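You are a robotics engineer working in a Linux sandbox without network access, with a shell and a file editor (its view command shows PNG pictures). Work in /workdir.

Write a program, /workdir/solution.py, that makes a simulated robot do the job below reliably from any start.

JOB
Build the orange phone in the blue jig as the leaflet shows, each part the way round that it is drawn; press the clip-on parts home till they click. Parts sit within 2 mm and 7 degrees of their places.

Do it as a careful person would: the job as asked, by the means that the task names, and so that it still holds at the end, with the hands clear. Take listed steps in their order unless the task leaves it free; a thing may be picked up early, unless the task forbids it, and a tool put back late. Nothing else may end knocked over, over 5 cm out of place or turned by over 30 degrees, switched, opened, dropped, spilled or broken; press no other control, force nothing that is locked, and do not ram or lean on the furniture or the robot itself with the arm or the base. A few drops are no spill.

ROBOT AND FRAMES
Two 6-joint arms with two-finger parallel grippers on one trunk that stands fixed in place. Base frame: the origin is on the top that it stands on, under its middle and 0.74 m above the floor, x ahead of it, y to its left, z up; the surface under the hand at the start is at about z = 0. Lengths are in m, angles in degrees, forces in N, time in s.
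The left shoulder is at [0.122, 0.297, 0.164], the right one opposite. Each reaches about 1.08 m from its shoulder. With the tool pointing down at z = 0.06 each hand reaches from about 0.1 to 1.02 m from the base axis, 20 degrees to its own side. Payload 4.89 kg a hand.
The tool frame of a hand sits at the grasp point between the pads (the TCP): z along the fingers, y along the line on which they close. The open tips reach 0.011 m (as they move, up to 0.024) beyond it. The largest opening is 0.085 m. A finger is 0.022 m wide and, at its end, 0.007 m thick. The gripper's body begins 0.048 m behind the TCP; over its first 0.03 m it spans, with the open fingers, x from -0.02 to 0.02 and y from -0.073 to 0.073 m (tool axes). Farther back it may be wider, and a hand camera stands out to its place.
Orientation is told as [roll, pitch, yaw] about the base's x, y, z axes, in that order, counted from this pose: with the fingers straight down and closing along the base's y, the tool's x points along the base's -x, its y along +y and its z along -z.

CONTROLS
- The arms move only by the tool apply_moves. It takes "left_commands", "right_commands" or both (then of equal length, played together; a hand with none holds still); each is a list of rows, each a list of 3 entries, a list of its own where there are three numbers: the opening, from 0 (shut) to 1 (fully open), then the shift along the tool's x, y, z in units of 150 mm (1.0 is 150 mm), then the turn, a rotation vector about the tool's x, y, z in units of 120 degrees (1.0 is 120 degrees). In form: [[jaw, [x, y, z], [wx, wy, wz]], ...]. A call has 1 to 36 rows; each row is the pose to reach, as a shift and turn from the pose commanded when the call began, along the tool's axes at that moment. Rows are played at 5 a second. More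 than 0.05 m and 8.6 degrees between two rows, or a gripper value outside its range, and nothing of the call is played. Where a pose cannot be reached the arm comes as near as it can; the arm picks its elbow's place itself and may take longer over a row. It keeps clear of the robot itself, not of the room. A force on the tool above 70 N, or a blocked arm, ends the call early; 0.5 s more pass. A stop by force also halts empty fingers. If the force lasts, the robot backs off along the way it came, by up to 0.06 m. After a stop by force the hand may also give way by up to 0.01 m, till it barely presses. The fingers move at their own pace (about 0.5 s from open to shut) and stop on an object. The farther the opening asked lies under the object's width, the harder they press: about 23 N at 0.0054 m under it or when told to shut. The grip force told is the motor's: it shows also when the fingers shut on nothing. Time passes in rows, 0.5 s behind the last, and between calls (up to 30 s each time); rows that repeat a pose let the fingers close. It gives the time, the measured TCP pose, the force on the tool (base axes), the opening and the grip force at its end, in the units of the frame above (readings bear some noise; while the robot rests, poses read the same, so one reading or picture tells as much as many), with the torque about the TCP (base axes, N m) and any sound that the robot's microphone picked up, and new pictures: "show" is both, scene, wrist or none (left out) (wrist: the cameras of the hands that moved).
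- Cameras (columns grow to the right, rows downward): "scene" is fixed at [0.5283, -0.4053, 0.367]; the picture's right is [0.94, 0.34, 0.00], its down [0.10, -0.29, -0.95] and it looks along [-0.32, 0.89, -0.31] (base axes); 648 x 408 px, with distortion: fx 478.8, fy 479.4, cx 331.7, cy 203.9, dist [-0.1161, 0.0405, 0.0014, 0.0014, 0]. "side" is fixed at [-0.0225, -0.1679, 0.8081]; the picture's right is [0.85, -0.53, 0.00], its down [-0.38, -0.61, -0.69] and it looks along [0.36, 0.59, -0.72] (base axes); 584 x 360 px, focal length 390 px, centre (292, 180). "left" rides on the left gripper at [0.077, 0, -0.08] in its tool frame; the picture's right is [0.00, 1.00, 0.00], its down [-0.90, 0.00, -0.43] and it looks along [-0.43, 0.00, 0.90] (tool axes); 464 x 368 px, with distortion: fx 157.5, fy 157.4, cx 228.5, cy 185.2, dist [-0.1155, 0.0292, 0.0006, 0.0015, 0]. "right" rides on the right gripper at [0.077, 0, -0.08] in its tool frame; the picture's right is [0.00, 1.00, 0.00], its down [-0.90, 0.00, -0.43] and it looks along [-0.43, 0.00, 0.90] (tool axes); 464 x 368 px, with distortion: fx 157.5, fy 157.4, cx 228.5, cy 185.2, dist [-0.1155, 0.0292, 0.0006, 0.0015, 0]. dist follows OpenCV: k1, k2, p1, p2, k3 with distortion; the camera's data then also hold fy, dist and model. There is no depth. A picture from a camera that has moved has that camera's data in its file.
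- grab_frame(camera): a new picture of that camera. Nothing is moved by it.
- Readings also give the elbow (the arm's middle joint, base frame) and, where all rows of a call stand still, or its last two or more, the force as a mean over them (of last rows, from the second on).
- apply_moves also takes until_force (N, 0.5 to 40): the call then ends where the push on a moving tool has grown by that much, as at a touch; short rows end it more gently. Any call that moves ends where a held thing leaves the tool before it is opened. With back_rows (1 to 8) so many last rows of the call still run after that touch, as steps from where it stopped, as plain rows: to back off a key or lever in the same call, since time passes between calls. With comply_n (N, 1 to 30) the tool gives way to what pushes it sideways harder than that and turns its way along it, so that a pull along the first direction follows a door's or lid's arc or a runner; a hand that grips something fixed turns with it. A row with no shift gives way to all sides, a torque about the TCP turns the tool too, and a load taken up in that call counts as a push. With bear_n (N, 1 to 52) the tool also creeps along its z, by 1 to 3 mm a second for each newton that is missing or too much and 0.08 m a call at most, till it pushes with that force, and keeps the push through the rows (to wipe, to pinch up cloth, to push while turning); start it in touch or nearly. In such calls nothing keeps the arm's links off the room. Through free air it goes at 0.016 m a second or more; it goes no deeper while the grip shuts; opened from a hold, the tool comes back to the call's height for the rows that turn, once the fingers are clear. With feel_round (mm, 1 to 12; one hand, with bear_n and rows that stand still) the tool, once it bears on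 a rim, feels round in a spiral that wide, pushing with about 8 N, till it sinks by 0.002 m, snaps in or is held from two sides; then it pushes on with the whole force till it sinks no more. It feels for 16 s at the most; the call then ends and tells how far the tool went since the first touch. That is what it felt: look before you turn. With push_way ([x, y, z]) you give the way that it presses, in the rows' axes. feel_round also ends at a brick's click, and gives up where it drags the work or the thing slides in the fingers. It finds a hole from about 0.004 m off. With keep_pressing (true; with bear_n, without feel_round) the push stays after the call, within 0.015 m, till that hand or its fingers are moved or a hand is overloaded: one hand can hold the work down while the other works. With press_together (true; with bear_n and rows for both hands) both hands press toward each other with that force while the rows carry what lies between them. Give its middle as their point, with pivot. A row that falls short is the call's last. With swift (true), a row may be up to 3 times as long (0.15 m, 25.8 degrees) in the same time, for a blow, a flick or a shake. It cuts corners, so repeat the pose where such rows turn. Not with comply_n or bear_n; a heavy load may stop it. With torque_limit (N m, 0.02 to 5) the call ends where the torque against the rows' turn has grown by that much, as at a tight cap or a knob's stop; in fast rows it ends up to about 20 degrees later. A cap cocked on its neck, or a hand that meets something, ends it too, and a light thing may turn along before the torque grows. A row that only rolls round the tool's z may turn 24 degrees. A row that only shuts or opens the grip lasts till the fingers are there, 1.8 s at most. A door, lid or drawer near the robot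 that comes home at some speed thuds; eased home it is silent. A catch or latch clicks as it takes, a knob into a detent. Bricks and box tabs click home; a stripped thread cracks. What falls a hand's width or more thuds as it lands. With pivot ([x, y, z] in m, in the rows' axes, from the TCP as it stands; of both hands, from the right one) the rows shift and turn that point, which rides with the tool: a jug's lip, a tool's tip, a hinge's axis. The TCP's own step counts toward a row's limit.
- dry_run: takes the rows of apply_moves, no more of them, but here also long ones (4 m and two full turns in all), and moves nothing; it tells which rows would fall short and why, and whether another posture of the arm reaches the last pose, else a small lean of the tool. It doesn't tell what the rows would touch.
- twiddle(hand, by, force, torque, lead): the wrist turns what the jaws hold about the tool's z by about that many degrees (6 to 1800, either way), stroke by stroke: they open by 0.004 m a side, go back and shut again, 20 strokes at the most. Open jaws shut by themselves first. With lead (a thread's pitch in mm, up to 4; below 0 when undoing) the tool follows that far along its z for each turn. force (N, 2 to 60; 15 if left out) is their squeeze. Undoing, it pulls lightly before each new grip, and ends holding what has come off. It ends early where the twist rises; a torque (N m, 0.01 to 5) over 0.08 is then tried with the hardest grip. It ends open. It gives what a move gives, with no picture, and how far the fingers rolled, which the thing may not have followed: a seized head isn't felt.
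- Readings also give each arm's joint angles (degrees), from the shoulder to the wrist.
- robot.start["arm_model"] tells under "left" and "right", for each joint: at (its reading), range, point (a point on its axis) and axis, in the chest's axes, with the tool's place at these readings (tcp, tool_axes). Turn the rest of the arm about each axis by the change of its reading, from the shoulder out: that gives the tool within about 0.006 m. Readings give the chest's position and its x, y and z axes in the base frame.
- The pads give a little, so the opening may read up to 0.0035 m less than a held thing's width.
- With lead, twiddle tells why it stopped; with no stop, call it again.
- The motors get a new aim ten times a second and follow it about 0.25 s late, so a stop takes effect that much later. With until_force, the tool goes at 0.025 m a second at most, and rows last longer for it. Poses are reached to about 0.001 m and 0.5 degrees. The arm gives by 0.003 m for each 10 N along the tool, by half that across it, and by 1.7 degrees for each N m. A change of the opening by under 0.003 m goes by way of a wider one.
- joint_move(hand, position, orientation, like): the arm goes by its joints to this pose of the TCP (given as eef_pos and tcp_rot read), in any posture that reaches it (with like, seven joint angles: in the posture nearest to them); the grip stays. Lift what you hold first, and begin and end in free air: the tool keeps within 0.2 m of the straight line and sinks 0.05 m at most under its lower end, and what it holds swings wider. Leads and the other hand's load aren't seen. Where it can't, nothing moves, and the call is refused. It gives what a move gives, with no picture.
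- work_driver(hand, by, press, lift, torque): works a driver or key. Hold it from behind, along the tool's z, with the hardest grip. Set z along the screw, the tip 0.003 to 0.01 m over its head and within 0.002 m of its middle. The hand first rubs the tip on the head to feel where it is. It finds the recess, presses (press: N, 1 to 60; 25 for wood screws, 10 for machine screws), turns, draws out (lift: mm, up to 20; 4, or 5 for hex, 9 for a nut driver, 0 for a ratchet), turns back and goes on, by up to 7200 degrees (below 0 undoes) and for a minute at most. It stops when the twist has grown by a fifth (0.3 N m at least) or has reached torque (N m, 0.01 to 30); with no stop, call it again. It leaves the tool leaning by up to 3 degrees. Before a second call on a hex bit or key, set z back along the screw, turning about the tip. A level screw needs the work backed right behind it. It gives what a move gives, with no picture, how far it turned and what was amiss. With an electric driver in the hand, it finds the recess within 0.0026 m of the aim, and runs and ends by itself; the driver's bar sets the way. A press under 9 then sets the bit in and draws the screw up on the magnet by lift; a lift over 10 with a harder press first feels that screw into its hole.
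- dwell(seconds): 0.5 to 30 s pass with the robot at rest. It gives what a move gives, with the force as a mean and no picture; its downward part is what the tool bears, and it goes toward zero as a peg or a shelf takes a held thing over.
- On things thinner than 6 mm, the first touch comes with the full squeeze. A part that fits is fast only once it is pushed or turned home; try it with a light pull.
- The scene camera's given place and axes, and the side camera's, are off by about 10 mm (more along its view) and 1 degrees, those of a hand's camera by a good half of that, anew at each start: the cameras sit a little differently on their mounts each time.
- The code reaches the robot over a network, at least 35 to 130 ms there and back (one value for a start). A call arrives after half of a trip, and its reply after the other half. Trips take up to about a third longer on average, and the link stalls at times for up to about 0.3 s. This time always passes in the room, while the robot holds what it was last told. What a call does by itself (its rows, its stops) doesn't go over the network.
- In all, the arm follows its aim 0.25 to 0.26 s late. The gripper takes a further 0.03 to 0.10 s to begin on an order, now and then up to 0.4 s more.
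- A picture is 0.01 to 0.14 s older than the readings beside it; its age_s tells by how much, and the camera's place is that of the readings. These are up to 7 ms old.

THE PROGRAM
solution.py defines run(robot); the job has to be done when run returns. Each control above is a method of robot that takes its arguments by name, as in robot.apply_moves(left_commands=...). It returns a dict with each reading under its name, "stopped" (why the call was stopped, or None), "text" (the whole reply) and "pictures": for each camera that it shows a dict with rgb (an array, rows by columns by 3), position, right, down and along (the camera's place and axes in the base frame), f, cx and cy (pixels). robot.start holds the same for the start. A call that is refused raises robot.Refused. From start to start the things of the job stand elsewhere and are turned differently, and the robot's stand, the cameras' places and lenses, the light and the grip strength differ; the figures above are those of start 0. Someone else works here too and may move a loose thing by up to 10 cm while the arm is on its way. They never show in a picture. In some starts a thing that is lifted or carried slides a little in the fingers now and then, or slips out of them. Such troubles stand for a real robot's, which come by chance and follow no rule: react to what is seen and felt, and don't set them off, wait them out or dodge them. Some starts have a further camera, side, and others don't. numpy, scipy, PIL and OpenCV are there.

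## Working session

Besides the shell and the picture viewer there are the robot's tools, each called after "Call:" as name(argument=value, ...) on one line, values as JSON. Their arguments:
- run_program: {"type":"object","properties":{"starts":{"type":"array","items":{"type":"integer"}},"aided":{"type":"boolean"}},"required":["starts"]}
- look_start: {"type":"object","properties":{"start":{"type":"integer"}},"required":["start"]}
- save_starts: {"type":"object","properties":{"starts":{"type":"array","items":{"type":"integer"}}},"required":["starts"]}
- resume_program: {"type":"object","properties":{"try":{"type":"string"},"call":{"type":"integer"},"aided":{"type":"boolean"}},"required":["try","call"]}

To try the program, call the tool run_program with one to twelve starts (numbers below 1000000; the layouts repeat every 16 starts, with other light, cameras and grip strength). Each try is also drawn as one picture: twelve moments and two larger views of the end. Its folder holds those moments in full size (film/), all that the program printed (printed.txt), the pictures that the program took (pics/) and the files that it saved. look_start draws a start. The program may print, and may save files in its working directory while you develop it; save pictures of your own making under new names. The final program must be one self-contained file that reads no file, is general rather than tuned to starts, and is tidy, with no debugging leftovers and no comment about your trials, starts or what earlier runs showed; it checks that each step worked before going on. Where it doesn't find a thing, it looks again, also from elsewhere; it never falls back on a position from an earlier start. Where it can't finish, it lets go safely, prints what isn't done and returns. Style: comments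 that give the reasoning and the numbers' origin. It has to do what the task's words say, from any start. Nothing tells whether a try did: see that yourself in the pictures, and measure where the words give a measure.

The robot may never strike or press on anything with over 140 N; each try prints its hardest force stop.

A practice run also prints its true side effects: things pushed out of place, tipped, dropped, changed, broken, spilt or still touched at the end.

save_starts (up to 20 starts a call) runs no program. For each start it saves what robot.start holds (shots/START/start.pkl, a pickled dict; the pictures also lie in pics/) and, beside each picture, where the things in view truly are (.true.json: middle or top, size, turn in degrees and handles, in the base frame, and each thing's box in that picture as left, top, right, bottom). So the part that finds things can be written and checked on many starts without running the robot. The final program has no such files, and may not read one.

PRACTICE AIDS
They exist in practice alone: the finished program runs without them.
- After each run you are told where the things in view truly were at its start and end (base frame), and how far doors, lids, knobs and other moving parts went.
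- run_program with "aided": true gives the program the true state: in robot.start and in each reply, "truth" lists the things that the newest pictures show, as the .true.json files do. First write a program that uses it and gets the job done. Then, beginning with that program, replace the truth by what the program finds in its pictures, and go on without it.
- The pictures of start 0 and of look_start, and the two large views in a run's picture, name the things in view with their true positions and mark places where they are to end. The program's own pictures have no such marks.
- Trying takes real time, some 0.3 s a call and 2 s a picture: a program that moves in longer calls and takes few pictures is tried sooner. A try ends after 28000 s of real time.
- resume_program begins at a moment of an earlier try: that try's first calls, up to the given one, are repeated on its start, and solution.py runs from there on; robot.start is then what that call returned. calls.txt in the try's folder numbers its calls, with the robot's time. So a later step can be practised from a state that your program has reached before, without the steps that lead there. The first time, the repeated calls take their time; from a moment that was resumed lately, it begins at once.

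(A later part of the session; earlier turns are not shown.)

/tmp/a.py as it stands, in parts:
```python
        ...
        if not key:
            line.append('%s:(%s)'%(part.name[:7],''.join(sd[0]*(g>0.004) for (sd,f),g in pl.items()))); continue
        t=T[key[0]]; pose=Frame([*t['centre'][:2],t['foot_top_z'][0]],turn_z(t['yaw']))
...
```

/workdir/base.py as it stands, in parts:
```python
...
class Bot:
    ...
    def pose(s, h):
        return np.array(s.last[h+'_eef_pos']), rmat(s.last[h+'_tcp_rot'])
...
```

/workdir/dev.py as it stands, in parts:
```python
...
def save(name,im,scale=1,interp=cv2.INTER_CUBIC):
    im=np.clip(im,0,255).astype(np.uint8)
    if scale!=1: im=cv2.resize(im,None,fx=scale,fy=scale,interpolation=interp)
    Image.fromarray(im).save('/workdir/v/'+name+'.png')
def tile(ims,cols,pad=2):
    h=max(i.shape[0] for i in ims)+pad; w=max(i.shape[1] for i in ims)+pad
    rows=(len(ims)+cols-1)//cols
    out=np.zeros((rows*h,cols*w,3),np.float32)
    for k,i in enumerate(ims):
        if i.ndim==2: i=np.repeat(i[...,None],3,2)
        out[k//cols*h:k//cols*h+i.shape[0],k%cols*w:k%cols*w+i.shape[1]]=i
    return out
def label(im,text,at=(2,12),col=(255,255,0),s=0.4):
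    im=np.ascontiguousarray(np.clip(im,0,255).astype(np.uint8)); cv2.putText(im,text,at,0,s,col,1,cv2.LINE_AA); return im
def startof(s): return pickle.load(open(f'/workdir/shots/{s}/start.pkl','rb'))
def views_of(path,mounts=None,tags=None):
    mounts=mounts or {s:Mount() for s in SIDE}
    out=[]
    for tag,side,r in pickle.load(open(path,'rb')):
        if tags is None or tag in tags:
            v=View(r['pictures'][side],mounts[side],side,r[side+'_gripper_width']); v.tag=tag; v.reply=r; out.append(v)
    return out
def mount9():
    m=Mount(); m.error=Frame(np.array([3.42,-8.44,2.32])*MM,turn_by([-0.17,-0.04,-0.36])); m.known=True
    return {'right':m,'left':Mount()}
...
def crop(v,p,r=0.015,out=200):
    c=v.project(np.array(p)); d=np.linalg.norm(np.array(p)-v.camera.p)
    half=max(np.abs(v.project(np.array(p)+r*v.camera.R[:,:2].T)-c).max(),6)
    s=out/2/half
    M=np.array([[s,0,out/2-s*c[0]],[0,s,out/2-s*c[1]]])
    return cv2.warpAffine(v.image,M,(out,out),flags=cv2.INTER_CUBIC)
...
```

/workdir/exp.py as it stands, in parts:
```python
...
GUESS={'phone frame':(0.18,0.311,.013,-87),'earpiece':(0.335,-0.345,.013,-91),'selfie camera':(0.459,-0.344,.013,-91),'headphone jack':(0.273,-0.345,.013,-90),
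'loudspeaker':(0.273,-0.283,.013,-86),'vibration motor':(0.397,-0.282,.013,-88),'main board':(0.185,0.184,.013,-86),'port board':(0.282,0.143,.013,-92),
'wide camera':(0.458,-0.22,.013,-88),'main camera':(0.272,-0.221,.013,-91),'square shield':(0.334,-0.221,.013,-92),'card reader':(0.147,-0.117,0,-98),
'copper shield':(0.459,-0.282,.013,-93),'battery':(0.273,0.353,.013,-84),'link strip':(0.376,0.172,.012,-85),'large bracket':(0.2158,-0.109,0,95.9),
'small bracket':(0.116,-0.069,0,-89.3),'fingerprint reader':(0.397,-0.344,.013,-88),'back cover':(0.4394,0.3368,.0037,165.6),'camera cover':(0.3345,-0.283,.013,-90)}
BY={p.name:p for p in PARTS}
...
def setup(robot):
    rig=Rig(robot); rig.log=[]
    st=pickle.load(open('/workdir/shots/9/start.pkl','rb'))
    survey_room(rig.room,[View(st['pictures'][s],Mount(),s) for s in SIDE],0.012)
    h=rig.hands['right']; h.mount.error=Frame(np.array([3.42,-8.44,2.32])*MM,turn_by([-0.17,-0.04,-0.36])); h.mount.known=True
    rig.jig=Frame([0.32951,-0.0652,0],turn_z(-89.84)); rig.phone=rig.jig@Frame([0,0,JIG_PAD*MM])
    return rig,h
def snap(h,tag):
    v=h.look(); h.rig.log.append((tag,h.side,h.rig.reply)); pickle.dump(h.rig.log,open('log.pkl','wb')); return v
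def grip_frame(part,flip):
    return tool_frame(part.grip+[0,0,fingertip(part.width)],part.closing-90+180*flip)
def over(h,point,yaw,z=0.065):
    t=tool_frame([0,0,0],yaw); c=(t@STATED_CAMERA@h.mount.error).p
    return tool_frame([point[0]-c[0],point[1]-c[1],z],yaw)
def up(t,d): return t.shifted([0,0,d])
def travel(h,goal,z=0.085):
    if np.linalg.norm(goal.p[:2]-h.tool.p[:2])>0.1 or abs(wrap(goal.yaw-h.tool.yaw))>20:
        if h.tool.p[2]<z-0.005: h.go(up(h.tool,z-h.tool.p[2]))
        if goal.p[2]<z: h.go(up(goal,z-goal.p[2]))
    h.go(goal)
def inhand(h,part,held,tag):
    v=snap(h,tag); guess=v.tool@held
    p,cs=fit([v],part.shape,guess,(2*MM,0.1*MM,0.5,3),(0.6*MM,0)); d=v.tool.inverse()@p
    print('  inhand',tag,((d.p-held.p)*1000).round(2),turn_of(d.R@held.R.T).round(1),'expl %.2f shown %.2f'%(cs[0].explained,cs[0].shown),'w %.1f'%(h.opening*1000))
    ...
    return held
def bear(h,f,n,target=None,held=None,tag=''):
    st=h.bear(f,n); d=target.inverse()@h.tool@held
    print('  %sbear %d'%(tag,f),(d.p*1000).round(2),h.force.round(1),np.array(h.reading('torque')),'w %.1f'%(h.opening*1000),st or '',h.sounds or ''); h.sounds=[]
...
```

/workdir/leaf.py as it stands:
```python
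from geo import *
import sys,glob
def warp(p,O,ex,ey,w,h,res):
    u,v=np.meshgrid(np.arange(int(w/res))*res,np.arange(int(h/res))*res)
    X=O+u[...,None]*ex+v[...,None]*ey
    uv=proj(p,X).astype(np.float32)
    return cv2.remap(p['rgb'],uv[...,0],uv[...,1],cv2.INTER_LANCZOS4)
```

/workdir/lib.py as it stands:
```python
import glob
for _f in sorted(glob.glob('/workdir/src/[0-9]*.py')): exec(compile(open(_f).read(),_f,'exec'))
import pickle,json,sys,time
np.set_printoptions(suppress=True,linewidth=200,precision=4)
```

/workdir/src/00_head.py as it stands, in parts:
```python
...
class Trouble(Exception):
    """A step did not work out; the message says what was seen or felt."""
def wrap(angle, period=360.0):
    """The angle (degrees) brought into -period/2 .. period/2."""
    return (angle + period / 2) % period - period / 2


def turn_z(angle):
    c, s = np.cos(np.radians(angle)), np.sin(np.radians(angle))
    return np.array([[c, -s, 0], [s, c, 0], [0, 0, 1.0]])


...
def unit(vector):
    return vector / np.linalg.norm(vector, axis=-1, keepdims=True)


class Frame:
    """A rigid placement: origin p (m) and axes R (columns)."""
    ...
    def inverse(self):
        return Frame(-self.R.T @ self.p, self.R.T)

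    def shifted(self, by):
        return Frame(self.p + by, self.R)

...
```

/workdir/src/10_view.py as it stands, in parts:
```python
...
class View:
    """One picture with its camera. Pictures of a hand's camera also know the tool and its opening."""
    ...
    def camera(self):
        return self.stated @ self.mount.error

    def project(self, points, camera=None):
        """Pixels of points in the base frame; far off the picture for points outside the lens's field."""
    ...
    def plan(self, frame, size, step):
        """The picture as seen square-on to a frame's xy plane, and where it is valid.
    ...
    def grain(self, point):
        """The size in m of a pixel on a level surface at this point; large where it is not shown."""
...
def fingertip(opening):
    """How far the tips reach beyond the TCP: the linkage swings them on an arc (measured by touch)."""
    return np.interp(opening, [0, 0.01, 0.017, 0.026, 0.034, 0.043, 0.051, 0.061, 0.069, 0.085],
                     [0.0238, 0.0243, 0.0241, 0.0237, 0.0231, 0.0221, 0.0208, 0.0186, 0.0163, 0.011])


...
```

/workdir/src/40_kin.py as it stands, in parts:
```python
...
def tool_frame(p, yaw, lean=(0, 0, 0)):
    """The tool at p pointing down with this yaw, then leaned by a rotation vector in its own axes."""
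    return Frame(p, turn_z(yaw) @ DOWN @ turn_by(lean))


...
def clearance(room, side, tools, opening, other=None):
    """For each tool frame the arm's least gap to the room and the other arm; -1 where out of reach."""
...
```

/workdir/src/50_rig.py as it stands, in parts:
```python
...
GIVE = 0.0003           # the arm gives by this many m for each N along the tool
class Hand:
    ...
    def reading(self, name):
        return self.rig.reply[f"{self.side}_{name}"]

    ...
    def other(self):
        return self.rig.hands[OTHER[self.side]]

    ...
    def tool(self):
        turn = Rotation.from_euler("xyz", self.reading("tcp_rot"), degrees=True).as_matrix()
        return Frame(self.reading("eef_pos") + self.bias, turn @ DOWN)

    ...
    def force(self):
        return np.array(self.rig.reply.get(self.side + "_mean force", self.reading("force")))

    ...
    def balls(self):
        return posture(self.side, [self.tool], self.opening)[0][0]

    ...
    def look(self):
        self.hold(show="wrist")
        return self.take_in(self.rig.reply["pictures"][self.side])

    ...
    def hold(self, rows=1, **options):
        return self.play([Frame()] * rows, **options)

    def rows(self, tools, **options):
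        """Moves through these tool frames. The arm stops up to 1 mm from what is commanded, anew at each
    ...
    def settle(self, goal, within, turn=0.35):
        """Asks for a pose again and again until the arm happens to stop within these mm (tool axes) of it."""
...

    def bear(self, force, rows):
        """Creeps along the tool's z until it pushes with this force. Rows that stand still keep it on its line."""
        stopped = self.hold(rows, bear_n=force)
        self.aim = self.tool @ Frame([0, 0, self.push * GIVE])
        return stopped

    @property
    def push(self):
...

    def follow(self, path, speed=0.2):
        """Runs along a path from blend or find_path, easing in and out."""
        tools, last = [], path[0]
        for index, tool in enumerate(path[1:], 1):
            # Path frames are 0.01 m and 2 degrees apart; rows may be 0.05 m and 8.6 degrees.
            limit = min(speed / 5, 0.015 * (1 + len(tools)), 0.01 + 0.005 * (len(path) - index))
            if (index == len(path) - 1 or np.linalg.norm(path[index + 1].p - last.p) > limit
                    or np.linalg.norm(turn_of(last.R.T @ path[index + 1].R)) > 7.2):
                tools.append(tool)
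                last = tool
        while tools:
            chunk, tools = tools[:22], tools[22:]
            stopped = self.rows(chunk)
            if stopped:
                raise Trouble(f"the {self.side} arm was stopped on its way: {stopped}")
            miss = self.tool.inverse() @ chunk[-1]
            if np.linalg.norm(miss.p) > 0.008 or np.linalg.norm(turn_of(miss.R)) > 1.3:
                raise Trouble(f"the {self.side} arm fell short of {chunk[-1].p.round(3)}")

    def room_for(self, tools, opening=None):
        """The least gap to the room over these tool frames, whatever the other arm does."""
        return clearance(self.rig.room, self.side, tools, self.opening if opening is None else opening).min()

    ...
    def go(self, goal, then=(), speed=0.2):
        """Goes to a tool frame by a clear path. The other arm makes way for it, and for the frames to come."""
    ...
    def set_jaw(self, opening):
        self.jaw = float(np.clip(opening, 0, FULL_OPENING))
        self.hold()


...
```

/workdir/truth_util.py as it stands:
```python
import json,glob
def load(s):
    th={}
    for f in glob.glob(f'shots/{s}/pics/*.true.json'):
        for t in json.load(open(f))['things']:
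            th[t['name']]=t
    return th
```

```bash
cd /workdir; sed -i 's/sd\[0\]\*(g>0.004)/sd[0]*int(g>0.004)/' /tmp/a.py; python3 /tmp/a.py
```

```text
0 wall 1.02 leaflet 0.48 phone f:l earpiec:ll selfie :l headpho:ll loudspe:rr main bo:l port bo:ll wide ca:ll !!main camera pick {'l0': -1000, 'l1': -1000, 'r0': 31, 'r1': 8} place {'l0': 52, 'l1': 52, 'r0': -1000, 'r1': -1000} square :ll !!card reader pick {'l0': -42, 'l1': -18, 'r0': -42, 'r1': -18} place {'l0': 26, 'l1': 26, 'r0': 42, 'r1': 42} copper :ll battery:ll link st:ll large b:(ll) small b:(llrr) fingerp:ll back co:(llrr) camera :(ll)
1 wall 0.69 leaflet 0.53 phone f:rr battery:ll large b:(llrr) small b:(llrr) back co:(llrr) camera :(llrr)
2 wall 0.54 leaflet 0.53 phone f:rr earpiec:ll !!headphone jack pick {'l0': -23, 'l1': -23, 'r0': -1000, 'r1': -1000} place {'l0': 99, 'l1': 99, 'r0': 137, 'r1': 112} loudspe:ll main ca:ll battery:rr large b:(llrr) small b:(llrr) fingerp:ll back co:(llrr) camera :(llrr)
3 wall 0.53 leaflet 0.53 phone f:rr headpho:ll loudspe:ll main bo:rr main ca:ll card re:ll large b:(llrr) small b:(llrr) back co:(llrr) camera :(llrr)
4 wall 0.76 leaflet 0.47 phone f:rr headpho:ll main bo:rr card re:(llrr) battery:ll !!large bracket pick {'l0': -1000, 'l1': -1000, 'r0': 1, 'r1': -15} place {'l0': 83, 'l1': 83, 'r0': 126, 'r1': 126} small b:(llrr) back co:(llrr) camera :(llrr)
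5 wall 0.74 leaflet 0.47 !!phone frame pick {'l0': -1000, 'l1': -1000, 'r0': 1, 'r1': 1} place {'l0': 97, 'l1': 97, 'r0': 130, 'r1': 130} headpho:ll main bo:rr battery:ll large b:(llrr) small b:(llrr) back co:(llrr) camera :(llrr)
6 wall 0.65 leaflet 0.48 phone f:rr headpho:ll main bo:rr large b:(llrr) small b:(llrr) back co:(llrr) camera :(llrr)
7 wall 0.93 leaflet 0.50 phone f:ll !!headphone jack pick {'l0': 1, 'l1': -12, 'r0': 1, 'r1': -12} place {'l0': 27, 'l1': 27, 'r0': 60, 'r1': 60} !!main board pick {'l0': -1000, 'l1': -1000, 'r0': -1000, 'r1': -1000} place {'l0': 40, 'l1': 40, 'r0': 75, 'r1': 75} port bo:l card re:rr battery:ll link st:ll large b:(llrr) small b:(llrr) back co:(llrr) camera :(llrr)
8 wall 0.54 leaflet 0.53 phone f:rr earpiec:ll headpho:l loudspe:ll large b:(llrr) small b:(llrr) back co:(llrr) camera :(llrr)
9 wall 0.54 leaflet 0.52 phone f:rr headpho:ll main bo:rr battery:rr large b:(llrr) small b:(llrr) back co:(llrr) camera :(llrr)
10 wall 0.65 leaflet 0.52 phone f:rr earpiec:ll headpho:ll large b:(llrr) small b:(llrr) fingerp:ll back co:(llrr) camera :(llrr)
11 wall 0.54 leaflet 0.51 phone f:rr earpiec:ll !!headphone jack pick {'l0': -23, 'l1': -43, 'r0': -1000, 'r1': -1000} place {'l0': 105, 'l1': 105, 'r0': 140, 'r1': 124} loudspe:l main bo:rr main ca:ll battery:rr large b:(llrr) small b:(llrr) back co:(llrr) camera :(llrr)
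12 wall 0.52 leaflet 0.50 phone f:rr headpho:ll loudspe:ll main bo:rr card re:ll battery:rr large b:(llrr) small b:(llrr) back co:(llrr) camera :(llrr)
13 wall 0.77 leaflet 0.53 !!phone frame pick {'l0': -1000, 'l1': -1000, 'r0': -1000, 'r1': -1000} place {'l0': 105, 'l1': 105, 'r0': 119, 'r1': 119} !!loudspeaker pick {'l0': -4, 'l1': -4, 'r0': -4, 'r1': -4} place {'l0': 116, 'l1': 139, 'r0': 116, 'r1': 139} !!main board pick {'l0': -1000, 'l1': -1000, 'r0': -4, 'r1': -4} place {'l0': 95, 'l1': 95, 'r0': 122, 'r1': 122} port bo:rr !!main camera pick {'l0': -21, 'l1': -21, 'r0': -21, 'r1': -21} place {'l0': 105, 'l1': 105, 'r0': 114, 'r1': 124} battery:ll large b:(llrr) small b:(llrr) back co:(llrr) camera :(llrr)
14 wall 0.94 leaflet 0.48 phone f:ll loudspe:r !!main board pick {'l0': -1000, 'l1': -1000, 'r0': -1000, 'r1': -1000} place {'l0': 39, 'l1': 39, 'r0': 77, 'r1': 77} !!port board pick {'l0': -1000, 'l1': -1000, 'r0': -1000, 'r1': -1000} place {'l0': -1000, 'l1': 61, 'r0': 100, 'r1': 100} !!card reader pick {'l0': -1000, 'l1': -1000, 'r0': -1000, 'r1': -1000} place {'l0': 34, 'l1': 34, 'r0': 74, 'r1': 74} battery:ll link st:ll large b:(llrr) small b:(llrr) back co:(llrr) camera :(llrr)
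15 wall 0.54 leaflet 0.52 phone f:rr earpiec:ll headpho:ll !!loudspeaker pick {'l0': -6, 'l1': -27, 'r0': -1000, 'r1': -1000} place {'l0': 96, 'l1': 96, 'r0': 120, 'r1': 143} !!main camera pick {'l0': -9, 'l1': -32, 'r0': -1000, 'r1': -1000} place {'l0': 103, 'l1': 103, 'r0': 115, 'r1': 138} square :l card re:(llrr) small b:(llrr) back co:(llrr) camera :(llrr)
```

```bash
cd /workdir; cat > /tmp/a.py <<'E'
import sys; sys.path.insert(0,'/workdir')
from dev import *
from truth_util import load
J=pickle.load(open('jigs.pkl','rb'))
for s,names in {0:['main camera','card reader'],2:['headphone jack'],4:['large bracket'],5:['phone frame'],7:['headphone jack','main board'],11:['headphone jack'],13:['phone frame','loudspeaker','main board','main camera'],14:['main board','port board','card reader'],15:['loudspeaker','main camera']}.items():
    T=load(s)
    for n in names:
        t=[v for k,v in T.items() if k.endswith(n)][0]; c=np.array(t['centre'][:2])
        ang=lambda b:np.degrees(np.arctan2(*(c-b)[::-1]))
        print(s,n,c,t['yaw'],'L r %.3f @%.0f  R r %.3f @%.0f'%(np.linalg.norm(c-[.06,.42]),ang([.06,.42]),np.linalg.norm(c-[.06,-.42]),ang([.06,-.42])),'jig',J[s][1][:2].round(2))
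m=startof(9)['arm_model']['left']
for j in m['joints'] if 'joints' in m else m: print(j if not isinstance(j,str) else (j,m[j]))
E
python3 /tmp/a.py
```

```text
0 main camera [0.18  0.276] -127.0 L r 0.187 @-50  R r 0.706 @80 jig [0.33 0.43]
0 card reader [0.614 0.176] 17.0 L r 0.605 @-24  R r 0.814 @47 jig [0.33 0.43]
2 headphone jack [ 0.121 -0.313] -95.0 L r 0.736 @-85  R r 0.123 @60 jig [ 0.33 -0.07]
4 large bracket [0.062 0.267] 118.0 L r 0.153 @-89  R r 0.687 @90 jig [0.28 0.14]
5 phone frame [0.213 0.458] -90.0 L r 0.158 @14  R r 0.891 @80 jig [0.27 0.14]
7 headphone jack [0.161 0.022] -76.0 L r 0.411 @-76  R r 0.453 @77 jig [0.34 0.34]
7 main board [0.215 0.549] -72.0 L r 0.202 @40  R r 0.981 @81 jig [0.34 0.34]
11 headphone jack [ 0.188 -0.374] -88.0 L r 0.804 @-81  R r 0.136 @20 jig [ 0.34 -0.07]
13 phone frame [0.225 0.588] -99.0 L r 0.235 @46  R r 1.021 @81 jig [0.34 0.19]
13 loudspeaker [ 0.12  -0.064] -75.0 L r 0.488 @-83  R r 0.361 @80 jig [0.34 0.19]
13 main board [0.204 0.462] -98.0 L r 0.150 @16  R r 0.894 @81 jig [0.34 0.19]
13 main camera [ 0.108 -0.003] -81.0 L r 0.426 @-84  R r 0.420 @83 jig [0.34 0.19]
14 main board [0.137 0.588] -85.0 L r 0.185 @65  R r 1.011 @86 jig [0.33 0.33]
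14 port board [0.235 0.55 ] -90.0 L r 0.218 @37  R r 0.986 @80 jig [0.33 0.33]
14 card reader [0.251 0.531] -42.0 L r 0.221 @30  R r 0.970 @79 jig [0.33 0.33]
15 loudspeaker [ 0.208 -0.394] -62.0 L r 0.827 @-80  R r 0.150 @10 jig [ 0.33 -0.06]
15 main camera [ 0.183 -0.338] -67.0 L r 0.768 @-81  R r 0.148 @34 jig [ 0.33 -0.06]
('at', [8.78, -0.92, 0.0, 92.74, 91.82, 89.99, 8.76])
('range', [[-170.0, 170.0], [-95.0, 112.0], [0.0, 0.0], [2.0, 164.0], [-66.0, 273.0], [-170.0, 170.0], [-175.0, 175.0]])
('point', [[0.06, 0.42, 0.0], [0.0389, 0.2836, 0.0], [0.0389, 0.2836, 0.0], [0.0522, 0.4141, 0.425], [0.4394, 0.3543, 0.4126], [0.42, 0.2288, 0.4126], [0.5188, 0.2136, 0.3126]])
('axis', [[0.0, 0.0, -1.0], [0.1526, 0.9883, 0.0], [0.0, 0.0, 0.0], [0.1526, 0.9883, 0.0], [-0.1526, -0.9883, 0.0], [0.9883, -0.1526, 0.0], [0.0, 0.0001, 1.0]])
('slides', [False, False, False, False, False, False, False])
('tcp', [0.5188, 0.2135, 0.1705])
('tool_axes', [[-1.0, 0.0002, 0.0], [0.0002, 1.0, -0.0001], [0.0, -0.0001, -1.0]])
```

```bash
cd /workdir
cat > /tmp/a.py <<'E'
import sys; sys.path.insert(0,'/workdir')
from dev import *
exec(open('/workdir/exp.py').read())
V=views_of('runs/012_start9/log.pkl',mount9())+views_of('runs/010_start9/log.pkl',mount9())
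V=[v for v in V if v.side=='right']
ims=[]
for n,r,k in (('link strip',0.045,6),('main board',0.04,3),('port board',0.02,3)):
    p=np.array(GUESS[n][:3]); vs=sorted([v for v in V if v.grain(p)<3e-3],key=lambda v:np.linalg.norm(v.camera.p-p))
    obl=[v for v in vs if unit(v.camera.p-p)[2]<0.75]
    for v in vs[:k//3]+obl[:k-k//3]: ims.append(label(crop(v,p,r,420)*1.2,'%s %.2f'%(n,unit(v.camera.p-p)[2])))
save('a',tile(ims,4))
E
python3 /tmp/a.py
```

```text
(no output)
```

View /workdir/v/a.png

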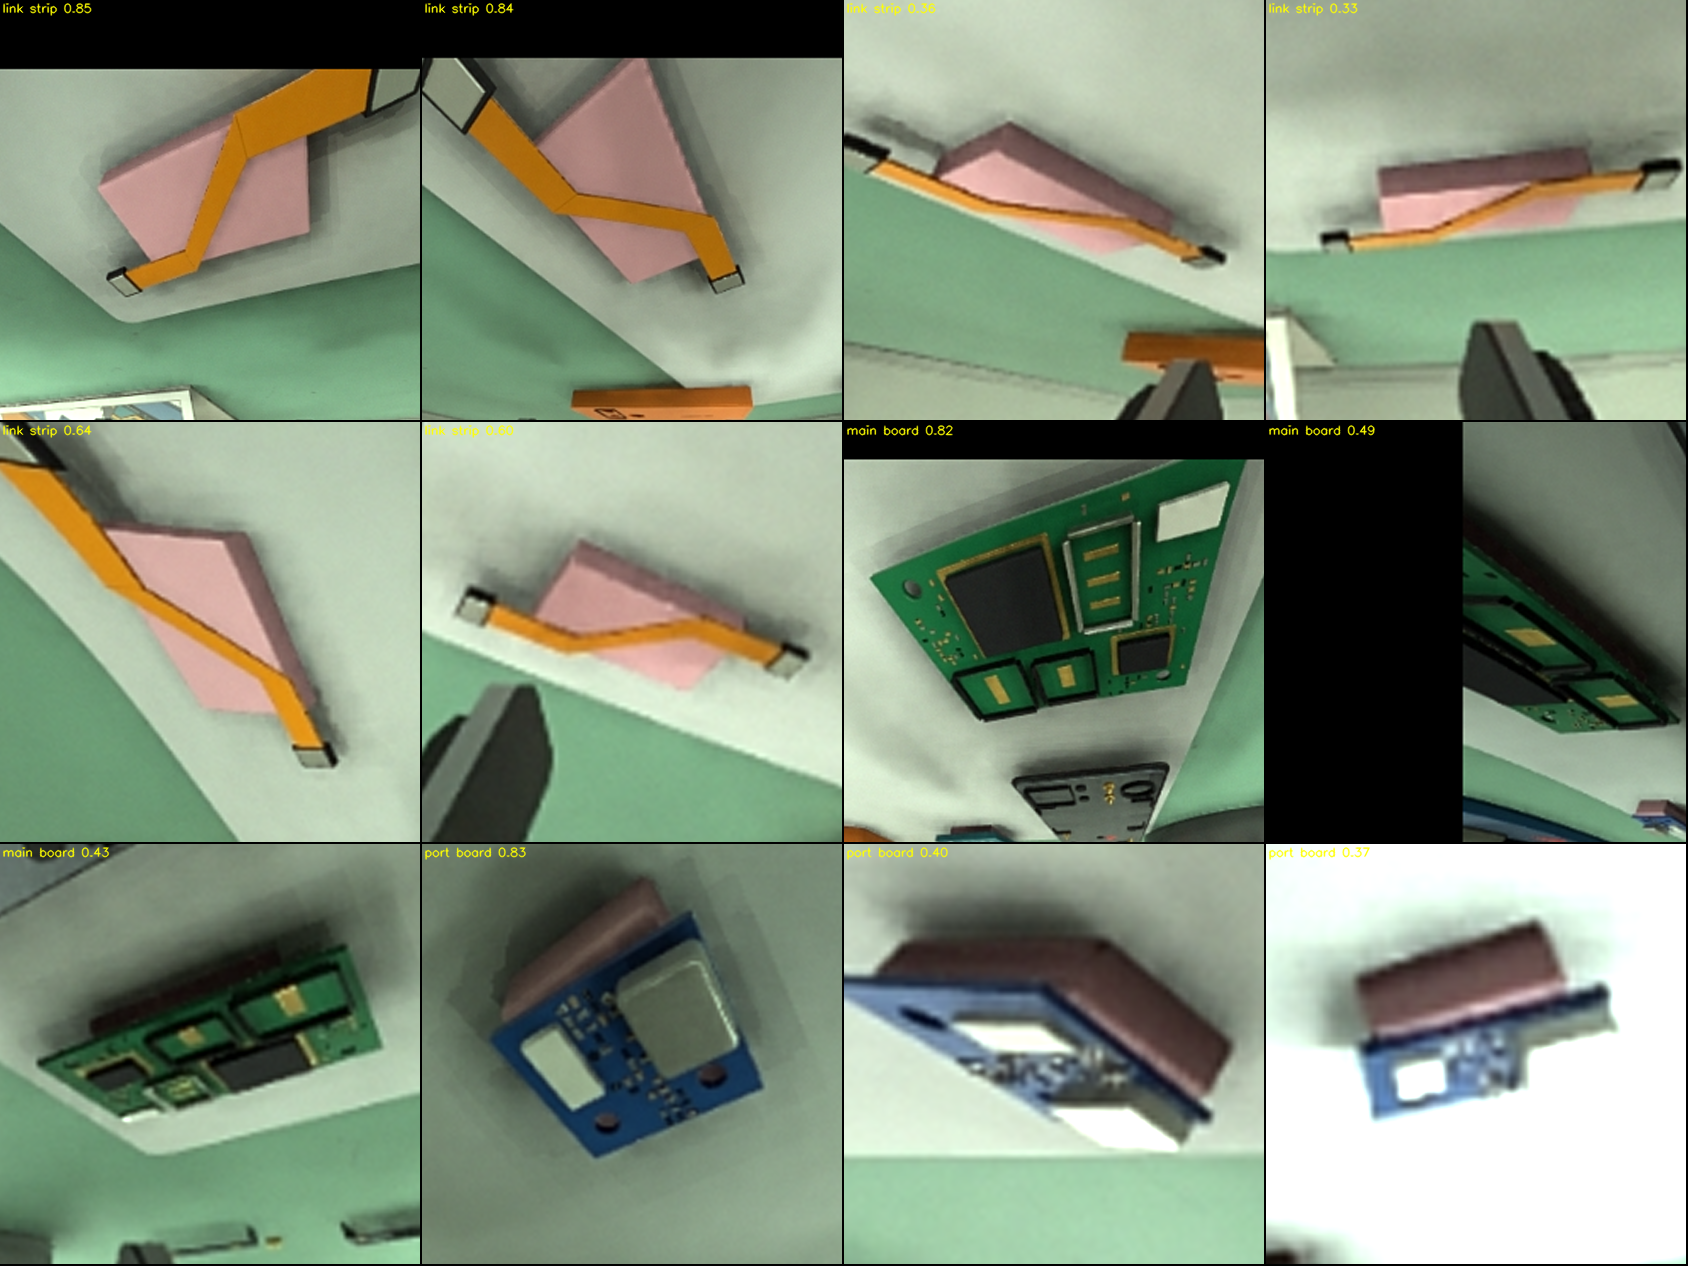

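```bash
cd /workdir; python3 - <<'E'
s=open('src/50_rig.py').read()
old=s[s.index('    def bear('):s.index('    def follow(')]
s=s.replace(old,'''    def bear(self, force, rows):
        """Creeps straight down until it pushes with this force. Rows that stand still keep it on its line."""
        stopped = self.hold(rows, bear_n=force, push_way=(-self.aim.R[2]).tolist())
        self.aim = self.tool.shifted([0, 0, -self.force[2] * GIVE])
        return stopped

''')
open('src/50_rig.py','w').write(s)
s=open('exp.py').read()
s=s.replace("def grip_frame(part,flip):\n    return tool_frame(part.grip+[0,0,fingertip(part.width)],part.closing-90+180*flip)",
"""def grip_frame(part,flip,lean=0):
    return tool_frame(part.grip,part.closing-90+180*flip,(0,lean,0))@Frame([0.011*np.sign(lean),0,-fingertip(part.width)])
def vantage(h,point,z=0.065,near=None):
    near=h.tool.yaw+180 if near is None else near
    for dz in (0,0.03,0.06):
        for d in (0,30,-30,60,-60,90,-90,135,-135,180):
            t=over(h,point,near+d,z+dz)
            if clearance(h.rig.room,h.side,[t],max(h.jaw,h.opening),h.other.balls[:3])[0]>0.01: return t
    raise Trouble('no vantage')""")
open('exp.py','w').write(s)
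E
cat > solution.py <<'E'
exec(open('/workdir/exp.py').read())
def touch(h,name,p,yaw,opening=0):
    h.jaw=opening
    goal=max((tool_frame(np.array(p)+[0,0,fingertip(opening)],yaw+f) for f in (0,180)),key=lambda G:min(h.room_for([G]),0.02)-1e-5*abs(wrap(G.yaw-h.tool.yaw)))
    travel(h,up(goal,0.02)); h.look(); h.go(up(goal,0.005)); h.settle(up(goal,0.003),(0.6,0.35,1))
    out=[]
    for f,n in ((2,12),(4,4)):
        st=h.bear(f,n); out.append('%.2f (%.1fN)'%((h.tool.p[2]-fingertip(opening))*1000,h.force[2]))
    print('touch',name,out,st or '')
    h.rows([up(h.tool,0.004),up(h.tool,0.02)])
def trial(h,part,tip,squeeze,pose,lean=0,pre=0.006,xy=(0,0)):
    part.grip=np.array([*xy,tip])*MM
    G=max((grip_frame(part,f,lean) for f in (0,1)),key=lambda G:min(h.room_for([pose@G]),0.02)-1e-5*abs(wrap((pose@G).yaw-h.tool.yaw)))
    h.jaw=part.width+pre; travel(h,vantage(h,pose.p,near=(pose@G).yaw+180)); v=h.look()
    p,cs=fit([v],part.shape,pose,(3*MM,0.001*MM,0.001,5 if part.symmetry else 0.001))
    if cs[0].explained<0.3: print(' lost',cs[0].explained); return None
    travel(h,up(p@G,0.02)); h.go(up(p@G,0.004)); goal=p@G
    for k in range(30):
        d=h.tool.p-goal.p
        if k and abs(d[2])<0.2*MM and abs(d@goal.R[:,1])<0.5*MM: break
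        h.rows([goal])
    z=d[2]*1000
    h.set_jaw(part.width-squeeze*MM); a=(h.opening*1000,h.reading('gripper_force'),h.force[2])
    low=h.aim
    st=h.rows([up(low,0.003),up(low,0.008),up(low,0.015)]); c=(h.opening*1000,h.reading('gripper_force'))
    v=snap(h,'%s %.1f %.1f %d'%(part.name,tip+z,squeeze,lean))
    print(part.name[:8],'tip %.1f sq %.1f lean %d moved %.1f %.1f'%(tip+z,squeeze,lean,np.linalg.norm(p.p-pose.p)*1000,p.yaw-pose.yaw),'w%.1f f%.1f z%.1f'%a,'| w%.1f f%.1f'%c,st or '')
    if c[1]<1.5:
        h.jaw=part.width+pre; h.rows([up(h.aim,0.01)]); return p
    inhand(h,part,G.inverse(),'x')
    h.go(up(low,0.003)); h.settle(up(low,0.002),(0.4,0.4,0.6)); h.bear(2,6); print('   down',((h.tool.p-low.p)*1000).round(1),h.force); h.set_jaw(part.width+pre); h.rows([up(h.aim,0.005),up(h.aim,0.02)])
    return p
def run(robot):
    rig,h=setup(robot); P={k:Frame(*v) for k,v in pickle.load(open('/workdir/pos9.pkl','rb')).items()}
    def at(n,x=0,y=0):
        g=GUESS[n]; return Frame([*(P[n].p[:2] if n in P else g[:2]),g[2]],turn_z(g[3]))([x*MM,y*MM,0])
    jobs=[('pedestal',(0.3965,-0.2205,0.013),0,0),('tray',(0.366,-0.252,0.006),0,0),('bench',(0.42,-0.15,0),0,0)]
    for n,top in (('earpiece',5),('fingerprint reader',3.9),('selfie camera',5.1),('copper shield',3.7),('vibration motor',4.5),('camera cover',4.3),('loudspeaker',5),('main camera',6.1),('square shield',3.7),('wide camera',6)):
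        jobs.append((n,at(n)+[0,0,top*MM],0,0))
    jobs+=[('wide body',at('wide camera')+[0,0,4.5*MM],GUESS['wide camera'][3],0.009),('main body',at('main camera')+[0,0,4.5*MM],GUESS['main camera'][3],0.011),
           ('card',at('card reader')+[0,0,3.3*MM],0,0),('small br',at('small bracket')+[0,0,8.8*MM],0,0),('large br',at('large bracket',8,-18)+[0,0,8.8*MM],96,0),
           ('port usb',at('port board')+[0,0,4*MM],0,0),('strip',at('link strip')+[0,0,1.6*MM],0,0),('main chip',at('main board',8,8)+[0,0,2.7*MM],4,0),('battery',at('battery')+[0,0,5.3*MM],0,0),('frame',at('phone frame',10,0)+[0,0,3.3*MM],0,0)]
    for j in jobs:
        try: touch(h,*j)
        except Trouble as e: print(j[0],e)
    BY['link strip'].closing=0; BY['link strip'].width=0.0695
    for name,tests in (('main board',[(-2,3,0),(-1.3,3,0),(-0.7,3,0),(0,3,0),(-1.6,3,20)]),('port board',[(-1.8,2,0),(-1,2,0)]),('link strip',[(-1,2,0),(0,2,0)]),
                       ('loudspeaker',[(1.5,2,20),(2.2,2,20),(1.5,2,-20)]),('vibration motor',[(1.2,2,20)])):
        part=BY[name]; g=GUESS[name]; pose=Frame(g[:3],turn_z(g[3]))
        for tip,sq,lean in tests:
            try: pose=trial(h,part,tip,sq,pose,lean)
            except Trouble as e: print(e); continue
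            if pose is None: break
E
```

```text
(no output)
```

Call:
run_program(starts=[9])

```text
start 9: the program ran to its end; ended at 579 s after 507 calls; force stops 0; side effects: none; picture: runs/017_start9/film.png
truly, at the start (base frame, m): phone frame middle [0.18, 0.311, 0.017], turned -87.0 degrees; earpiece middle [0.335, -0.345, 0.016], turned -91.0 degrees; selfie camera middle [0.459, -0.344, 0.016], turned -91.0 degrees; headphone jack middle [0.273, -0.345, 0.016], turned -90.0 degrees; loudspeaker middle [0.273, -0.283, 0.016], turned -86.0 degrees; vibration motor middle [0.397, -0.282, 0.015], turned -88.0 degrees; green main board middle [0.185, 0.184, 0.015], turned -86.0 degrees; blue port board middle [0.282, 0.143, 0.015], turned -92.0 degrees; teal battery middle [0.273, 0.353, 0.016], turned -84.0 degrees; fingerprint reader middle [0.397, -0.344, 0.015], turned -92.0 degrees; main camera middle [0.272, -0.221, 0.016], turned -91.0 degrees; wide camera middle [0.458, -0.22, 0.016], turned -88.0 degrees; square shield middle [0.334, -0.221, 0.015], turned -92.0 degrees; copper shield middle [0.459, -0.282, 0.015], turned -93.0 degrees; card reader middle [0.147, -0.117, 0.002], turned 81.0 degrees; orange link strip middle [0.376, 0.172, 0.013], turned -85.0 degrees
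truly, at the end (base frame, m): phone frame middle [0.18, 0.312, 0.017], turned -87.0 degrees; earpiece middle [0.335, -0.345, 0.016], turned -91.0 degrees; selfie camera middle [0.459, -0.344, 0.016], turned -90.0 degrees; headphone jack middle [0.274, -0.345, 0.016], turned -90.0 degrees; loudspeaker middle [0.273, -0.284, 0.016], turned -86.0 degrees; vibration motor middle [0.397, -0.282, 0.015], turned -88.0 degrees; green main board middle [0.187, 0.185, 0.015], turned -86.0 degrees; blue port board middle [0.282, 0.144, 0.015], turned -90.0 degrees; teal battery middle [0.273, 0.353, 0.016], turned -84.0 degrees; fingerprint reader middle [0.398, -0.344, 0.015], turned -92.0 degrees; main camera middle [0.273, -0.221, 0.016], turned -91.0 degrees; wide camera middle [0.459, -0.22, 0.016], turned -88.0 degrees; square shield middle [0.334, -0.221, 0.015], turned -93.0 degrees; copper shield middle [0.459, -0.282, 0.015], turned -93.0 degrees; card reader middle [0.148, -0.117, 0.002], turned 81.0 degrees; orange link strip middle [0.38, 0.175, 0.013], turned -100.0 degrees
touch main body ['16.84 (1.1N)', '16.74 (3.1N)'] 
touch card ['3.41 (1.9N)', '3.41 (3.7N)'] 
small br no clear way for the right arm to [ 0.116 -0.069  0.038]
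touch large br ['8.37 (1.2N)', '8.37 (3.5N)'] 
touch port usb ['17.17 (1.2N)', '16.67 (3.8N)'] 
touch strip ['13.32 (1.6N)', '13.32 (3.6N)'] 
touch main chip ['15.74 (1.5N)', '15.64 (4.3N)'] 
touch battery ['17.89 (1.3N)', '17.89 (3.6N)'] 
touch frame ['15.87 (1.6N)', '15.87 (3.4N)'] 
main boa tip -2.0 sq 3.0 lean 0 moved 0.4 0.1 w53.2 f7.1 z0.1 | w53.2 f6.8 
  inhand x [ 0.46  0.22 -0.04] [ 0.  -0.   0.3] expl 0.77 shown 0.95 w 53.2
   down [ 0.  -0.  -0.4] [ 0.09 -0.11  1.1 ]
main boa tip -1.3 sq 3.0 lean 0 moved 0.6 0.0 w51.0 f3.4 z2.6 | w51.0 f3.4 
  inhand x [ 0.26 -0.64  0.2 ] [-3.4  0.7 -0. ] expl 0.74 shown 0.92 w 51.0
   down [0.5 0.1 1.4] [-0.23  0.04  1.69]
main boa tip -0.6 sq 3.0 lean 0 moved 1.5 0.2 w50.1 f0.2 z2.9 | w50.1 f0.1 
main boa tip 0.0 sq 3.0 lean 0 moved 0.5 -0.1 w50.4 f0.5 z1.8 | w49.9 f0.2 
main boa tip -1.5 sq 3.0 lean 20 moved 1.3 0.1 w52.9 f7.4 z0.8 | w52.9 f6.8 
  inhand x [-0.52  0.24 -0.52] [ 0.5 -0.9 -0.4] expl 0.83 shown 0.98 w 52.9
   down [ 0.2  0.6 -0.7] [-0.14 -0.25  0.46]
port boa tip -1.8 sq 2.0 lean 0 moved 0.5 1.1 w19.9 f5.5 z-0.1 | w19.9 f5.3 
  inhand x [-1.02  0.11  0.03] [-0.   0.7  0.3] expl 0.79 shown 0.86 w 19.9
   down [-0.2  0.2 -0.3] [ 0.12 -0.32  1.32]
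port boa tip -1.1 sq 2.0 lean 0 moved 1.0 0.7 w19.8 f4.5 z-0.1 | w19.8 f4.8 
  inhand x [0.21 0.15 0.03] [-0.   0.7 -0.1] expl 0.77 shown 0.87 w 19.8
   down [ 0.3  0.2 -0.3] [-0.2  -0.1   1.19]
link str tip -0.8 sq 2.0 lean 0 moved 0.7 0.1 w70.1 f4.5 z0.2 | w70.1 f4.4 
  inhand x [0.51 0.19 0.03] [-0.6  0.3 -1. ] expl 0.73 shown 0.95 w 70.1
   down [-0.6  0.6 -0.1] [-0.17 -0.13  1.32]
link str tip -0.0 sq 2.0 lean 0 moved 0.6 0.7 w68.2 f0.9 z1.6 | w67.7 f0.3 
loudspea tip 1.6 sq 2.0 lean 20 moved 1.1 0.8 w16.7 f5.7 z-0.1 | w16.7 f5.8 
  inhand x [0.61 0.2  0.24] [-0.1  0.4  0.3] expl 0.81 shown 0.85 w 16.7
   down [ 0.3  0.1 -0.4] [-0.26 -0.1   0.96]
loudspea tip 2.1 sq 2.0 lean 20 moved 0.8 -0.1 w16.7 f5.1 z0.1 | w16.7 f4.7 
  inhand x [-0.46  0.3  -0.15] [-0.2  0.3  0.7] expl 0.82 shown 0.87 w 16.7
   down [-0.2 -0.7 -0.4] [-0.04  0.01  0.69]
no clear way for the right arm to [ 0.275 -0.284  0.061]
vibratio tip 1.1 sq 2.0 lean 20 moved 0.5 -0.0 w10.7 f11.2 z-0.0 | w10.7 f11.9 
  inhand x [-1.42  0.12 -0.5 ] [-0.   0.1  0. ] expl 0.54 shown 0.90 w 10.7
   down [-0.2  0.1 -0.4] [-0.16 -0.16  1.31]
```

```bash
cd /workdir; head -15 runs/017_start9/printed.txt
```

```text
touch pedestal ['12.58 (1.5N)', '12.58 (4.3N)'] 
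touch tray ['5.42 (1.2N)', '5.42 (4.6N)'] 
touch bench ['-0.41 (1.5N)', '-0.41 (3.5N)'] 
touch earpiece ['17.68 (1.2N)', '17.68 (4.0N)'] 
touch fingerprint reader ['16.44 (2.0N)', '16.44 (4.6N)'] 
touch selfie camera ['17.40 (1.4N)', '17.40 (3.7N)'] 
touch copper shield ['16.48 (1.4N)', '16.48 (4.0N)'] 
touch vibration motor ['16.53 (1.3N)', '16.53 (3.8N)'] 
touch camera cover ['16.55 (1.0N)', '16.45 (3.9N)'] 
touch loudspeaker ['17.48 (1.8N)', '17.48 (3.3N)'] 
touch main camera ['18.28 (1.2N)', '18.28 (4.1N)'] 
touch square shield ['16.55 (0.9N)', '16.45 (3.6N)'] 
touch wide camera ['18.46 (1.3N)', '18.36 (3.9N)'] 
touch wide body ['17.71 (1.3N)', '17.41 (3.5N)'] 
touch main body ['16.84 (1.1N)', '16.74 (3.1N)'] 
```

```bash
cd /workdir
ls runs/004_start9/pics | head -40; ls v; cat leaf2.py
```

```text
000_left.json
000_left.png
000_right.json
000_right.png
000_scene.json
000_scene.png
000_side.json
000_side.png
007_right.json
007_right.png
009_right.json
009_right.png
010_right.json
010_right.png
012_right.json
012_right.png
013_right.json
013_right.png
014_right.json
014_right.png
016_right.json
016_right.png
017_right.json
017_right.png
020_right.json
020_right.png
021_right.json
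021_right.png
022_right.json
022_right.png
024_right.json
024_right.png
025_right.json
025_right.png
027_right.json
027_right.png
028_right.json
028_right.png
029_right.json
029_right.png
a.png
all_left.png
all_scene.png
b.png
leaf_2456.png
leaf_78910.png
sf1.pkl
sf2.pkl
step10.png
step2.png
step3.png
step4.png
step5.png
step6.png
step7.png
step8.png
step9.png
from leaf import *
fs=sorted(glob.glob('runs/004_start9/pics/*_right.png'))[1:]
print(len(fs))
c=[0.5066639,-0.04261817,0.57882801]
up=np.array([c[2],0,1]);up/=np.linalg.norm(up); ex=-np.array([c[1],1,0]);ex/=np.linalg.norm(ex)
O=np.array([c[0],0,0])-0.15*ex+0.32*up
cols=[175,337,498,660,822]
L=[(u,160) for u in cols[::-1][:4]]+[(u,350) for u in cols]
out={}
for i,(u,v) in enumerate(L):
    ims=[]
    for k in range(2):
        p=loadpic(fs[2*i+k])
        im=warp(p,O+(u*0.0005-0.048)*ex-(v*0.0005-0.042)*up,ex,-up,0.096,0.084,0.0001)
        ims.append(np.clip(im*1.5,0,255).astype(np.uint8))
    st=cols.index(u)+1+(5 if v>200 else 0)
    cv2.imwrite(f'v/step{st}.png',np.hstack(ims)[:,:,::-1])
S={}
for i,(u,v) in enumerate(L):
    p=loadpic(fs[2*i])
    im=warp(p,O+(u*0.0005-0.044)*ex-(v*0.0005-0.018)*up,ex,-up,0.088,0.066,0.0001)
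    S[cols.index(u)+1+(5 if v>200 else 0)]=np.clip(im*1.4,0,255).astype(np.uint8)[:,:,::-1]
cv2.imwrite('v/a.png',np.vstack([np.hstack([S[2],S[4]]),np.hstack([S[5],S[6]])]))
cv2.imwrite('v/b.png',np.vstack([np.hstack([S[7],S[8]]),np.hstack([S[9],S[10]])]))
```

```bash
cd /workdir; cat > /tmp/a.py <<'E'
import sys; sys.path.insert(0,'/workdir')
from dev import *
c=[0.5066639,-0.04261817,0.57882801]
up=np.array([c[2],0,1]);up/=np.linalg.norm(up); ex=-np.array([c[1],1,0]);ex/=np.linalg.norm(ex)
O=np.array([c[0],0,0])-0.15*ex+0.32*up
import glob
V=[]
for f in sorted(glob.glob('runs/004_start9/pics/*_right.png'))[1:]:
    j=json.load(open(f[:-4]+'.json')); j=j.get('camera',j); j['rgb']=np.array(Image.open(f).convert('RGB'))
    V.append(View(j,mount9()['right'],'right'))
for v in views_of('runs/012_start9/log.pkl',mount9())+views_of('runs/010_start9/log.pkl',mount9()): V.append(v)
F=Frame(O+0.25*ex-0.165*up,np.array([-up,ex,np.cross(-up,ex)]).T); size=(1000,1450); st=0.0003
u,w=np.meshgrid(*[(np.arange(n)-(n-1)/2)*st for n in size],indexing='ij'); P=F(np.stack([u,w,0*u],-1))[::10,::10]
best=np.full(P.shape[:2],9.0); idx=np.zeros(P.shape[:2],int)
for i,v in enumerate(V):
    d=P-v.camera.p; r=np.linalg.norm(d,axis=-1); cos=abs(d@F.R[:,2])/r
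    px=v.project(P).astype(np.float32); ok=cv2.remap(v.free,px,None,cv2.INTER_NEAREST)>0
    g=np.where(ok&(d@v.camera.R[:,2]>0),r/cos,9); idx[g<best]=i; best=np.minimum(best,g)
idx=cv2.resize(idx.astype(np.float32),size[::-1],interpolation=cv2.INTER_NEAREST).astype(int); out=np.zeros((*size,3))
for i in np.unique(idx):
    im,ok=V[i].plan(F,size,st); m=idx==i; out[m]=im[m]*(190/np.percentile(im[m],90,axis=0))
save('a',out)
E
python3 /tmp/a.py
```

```text
(no output)
```

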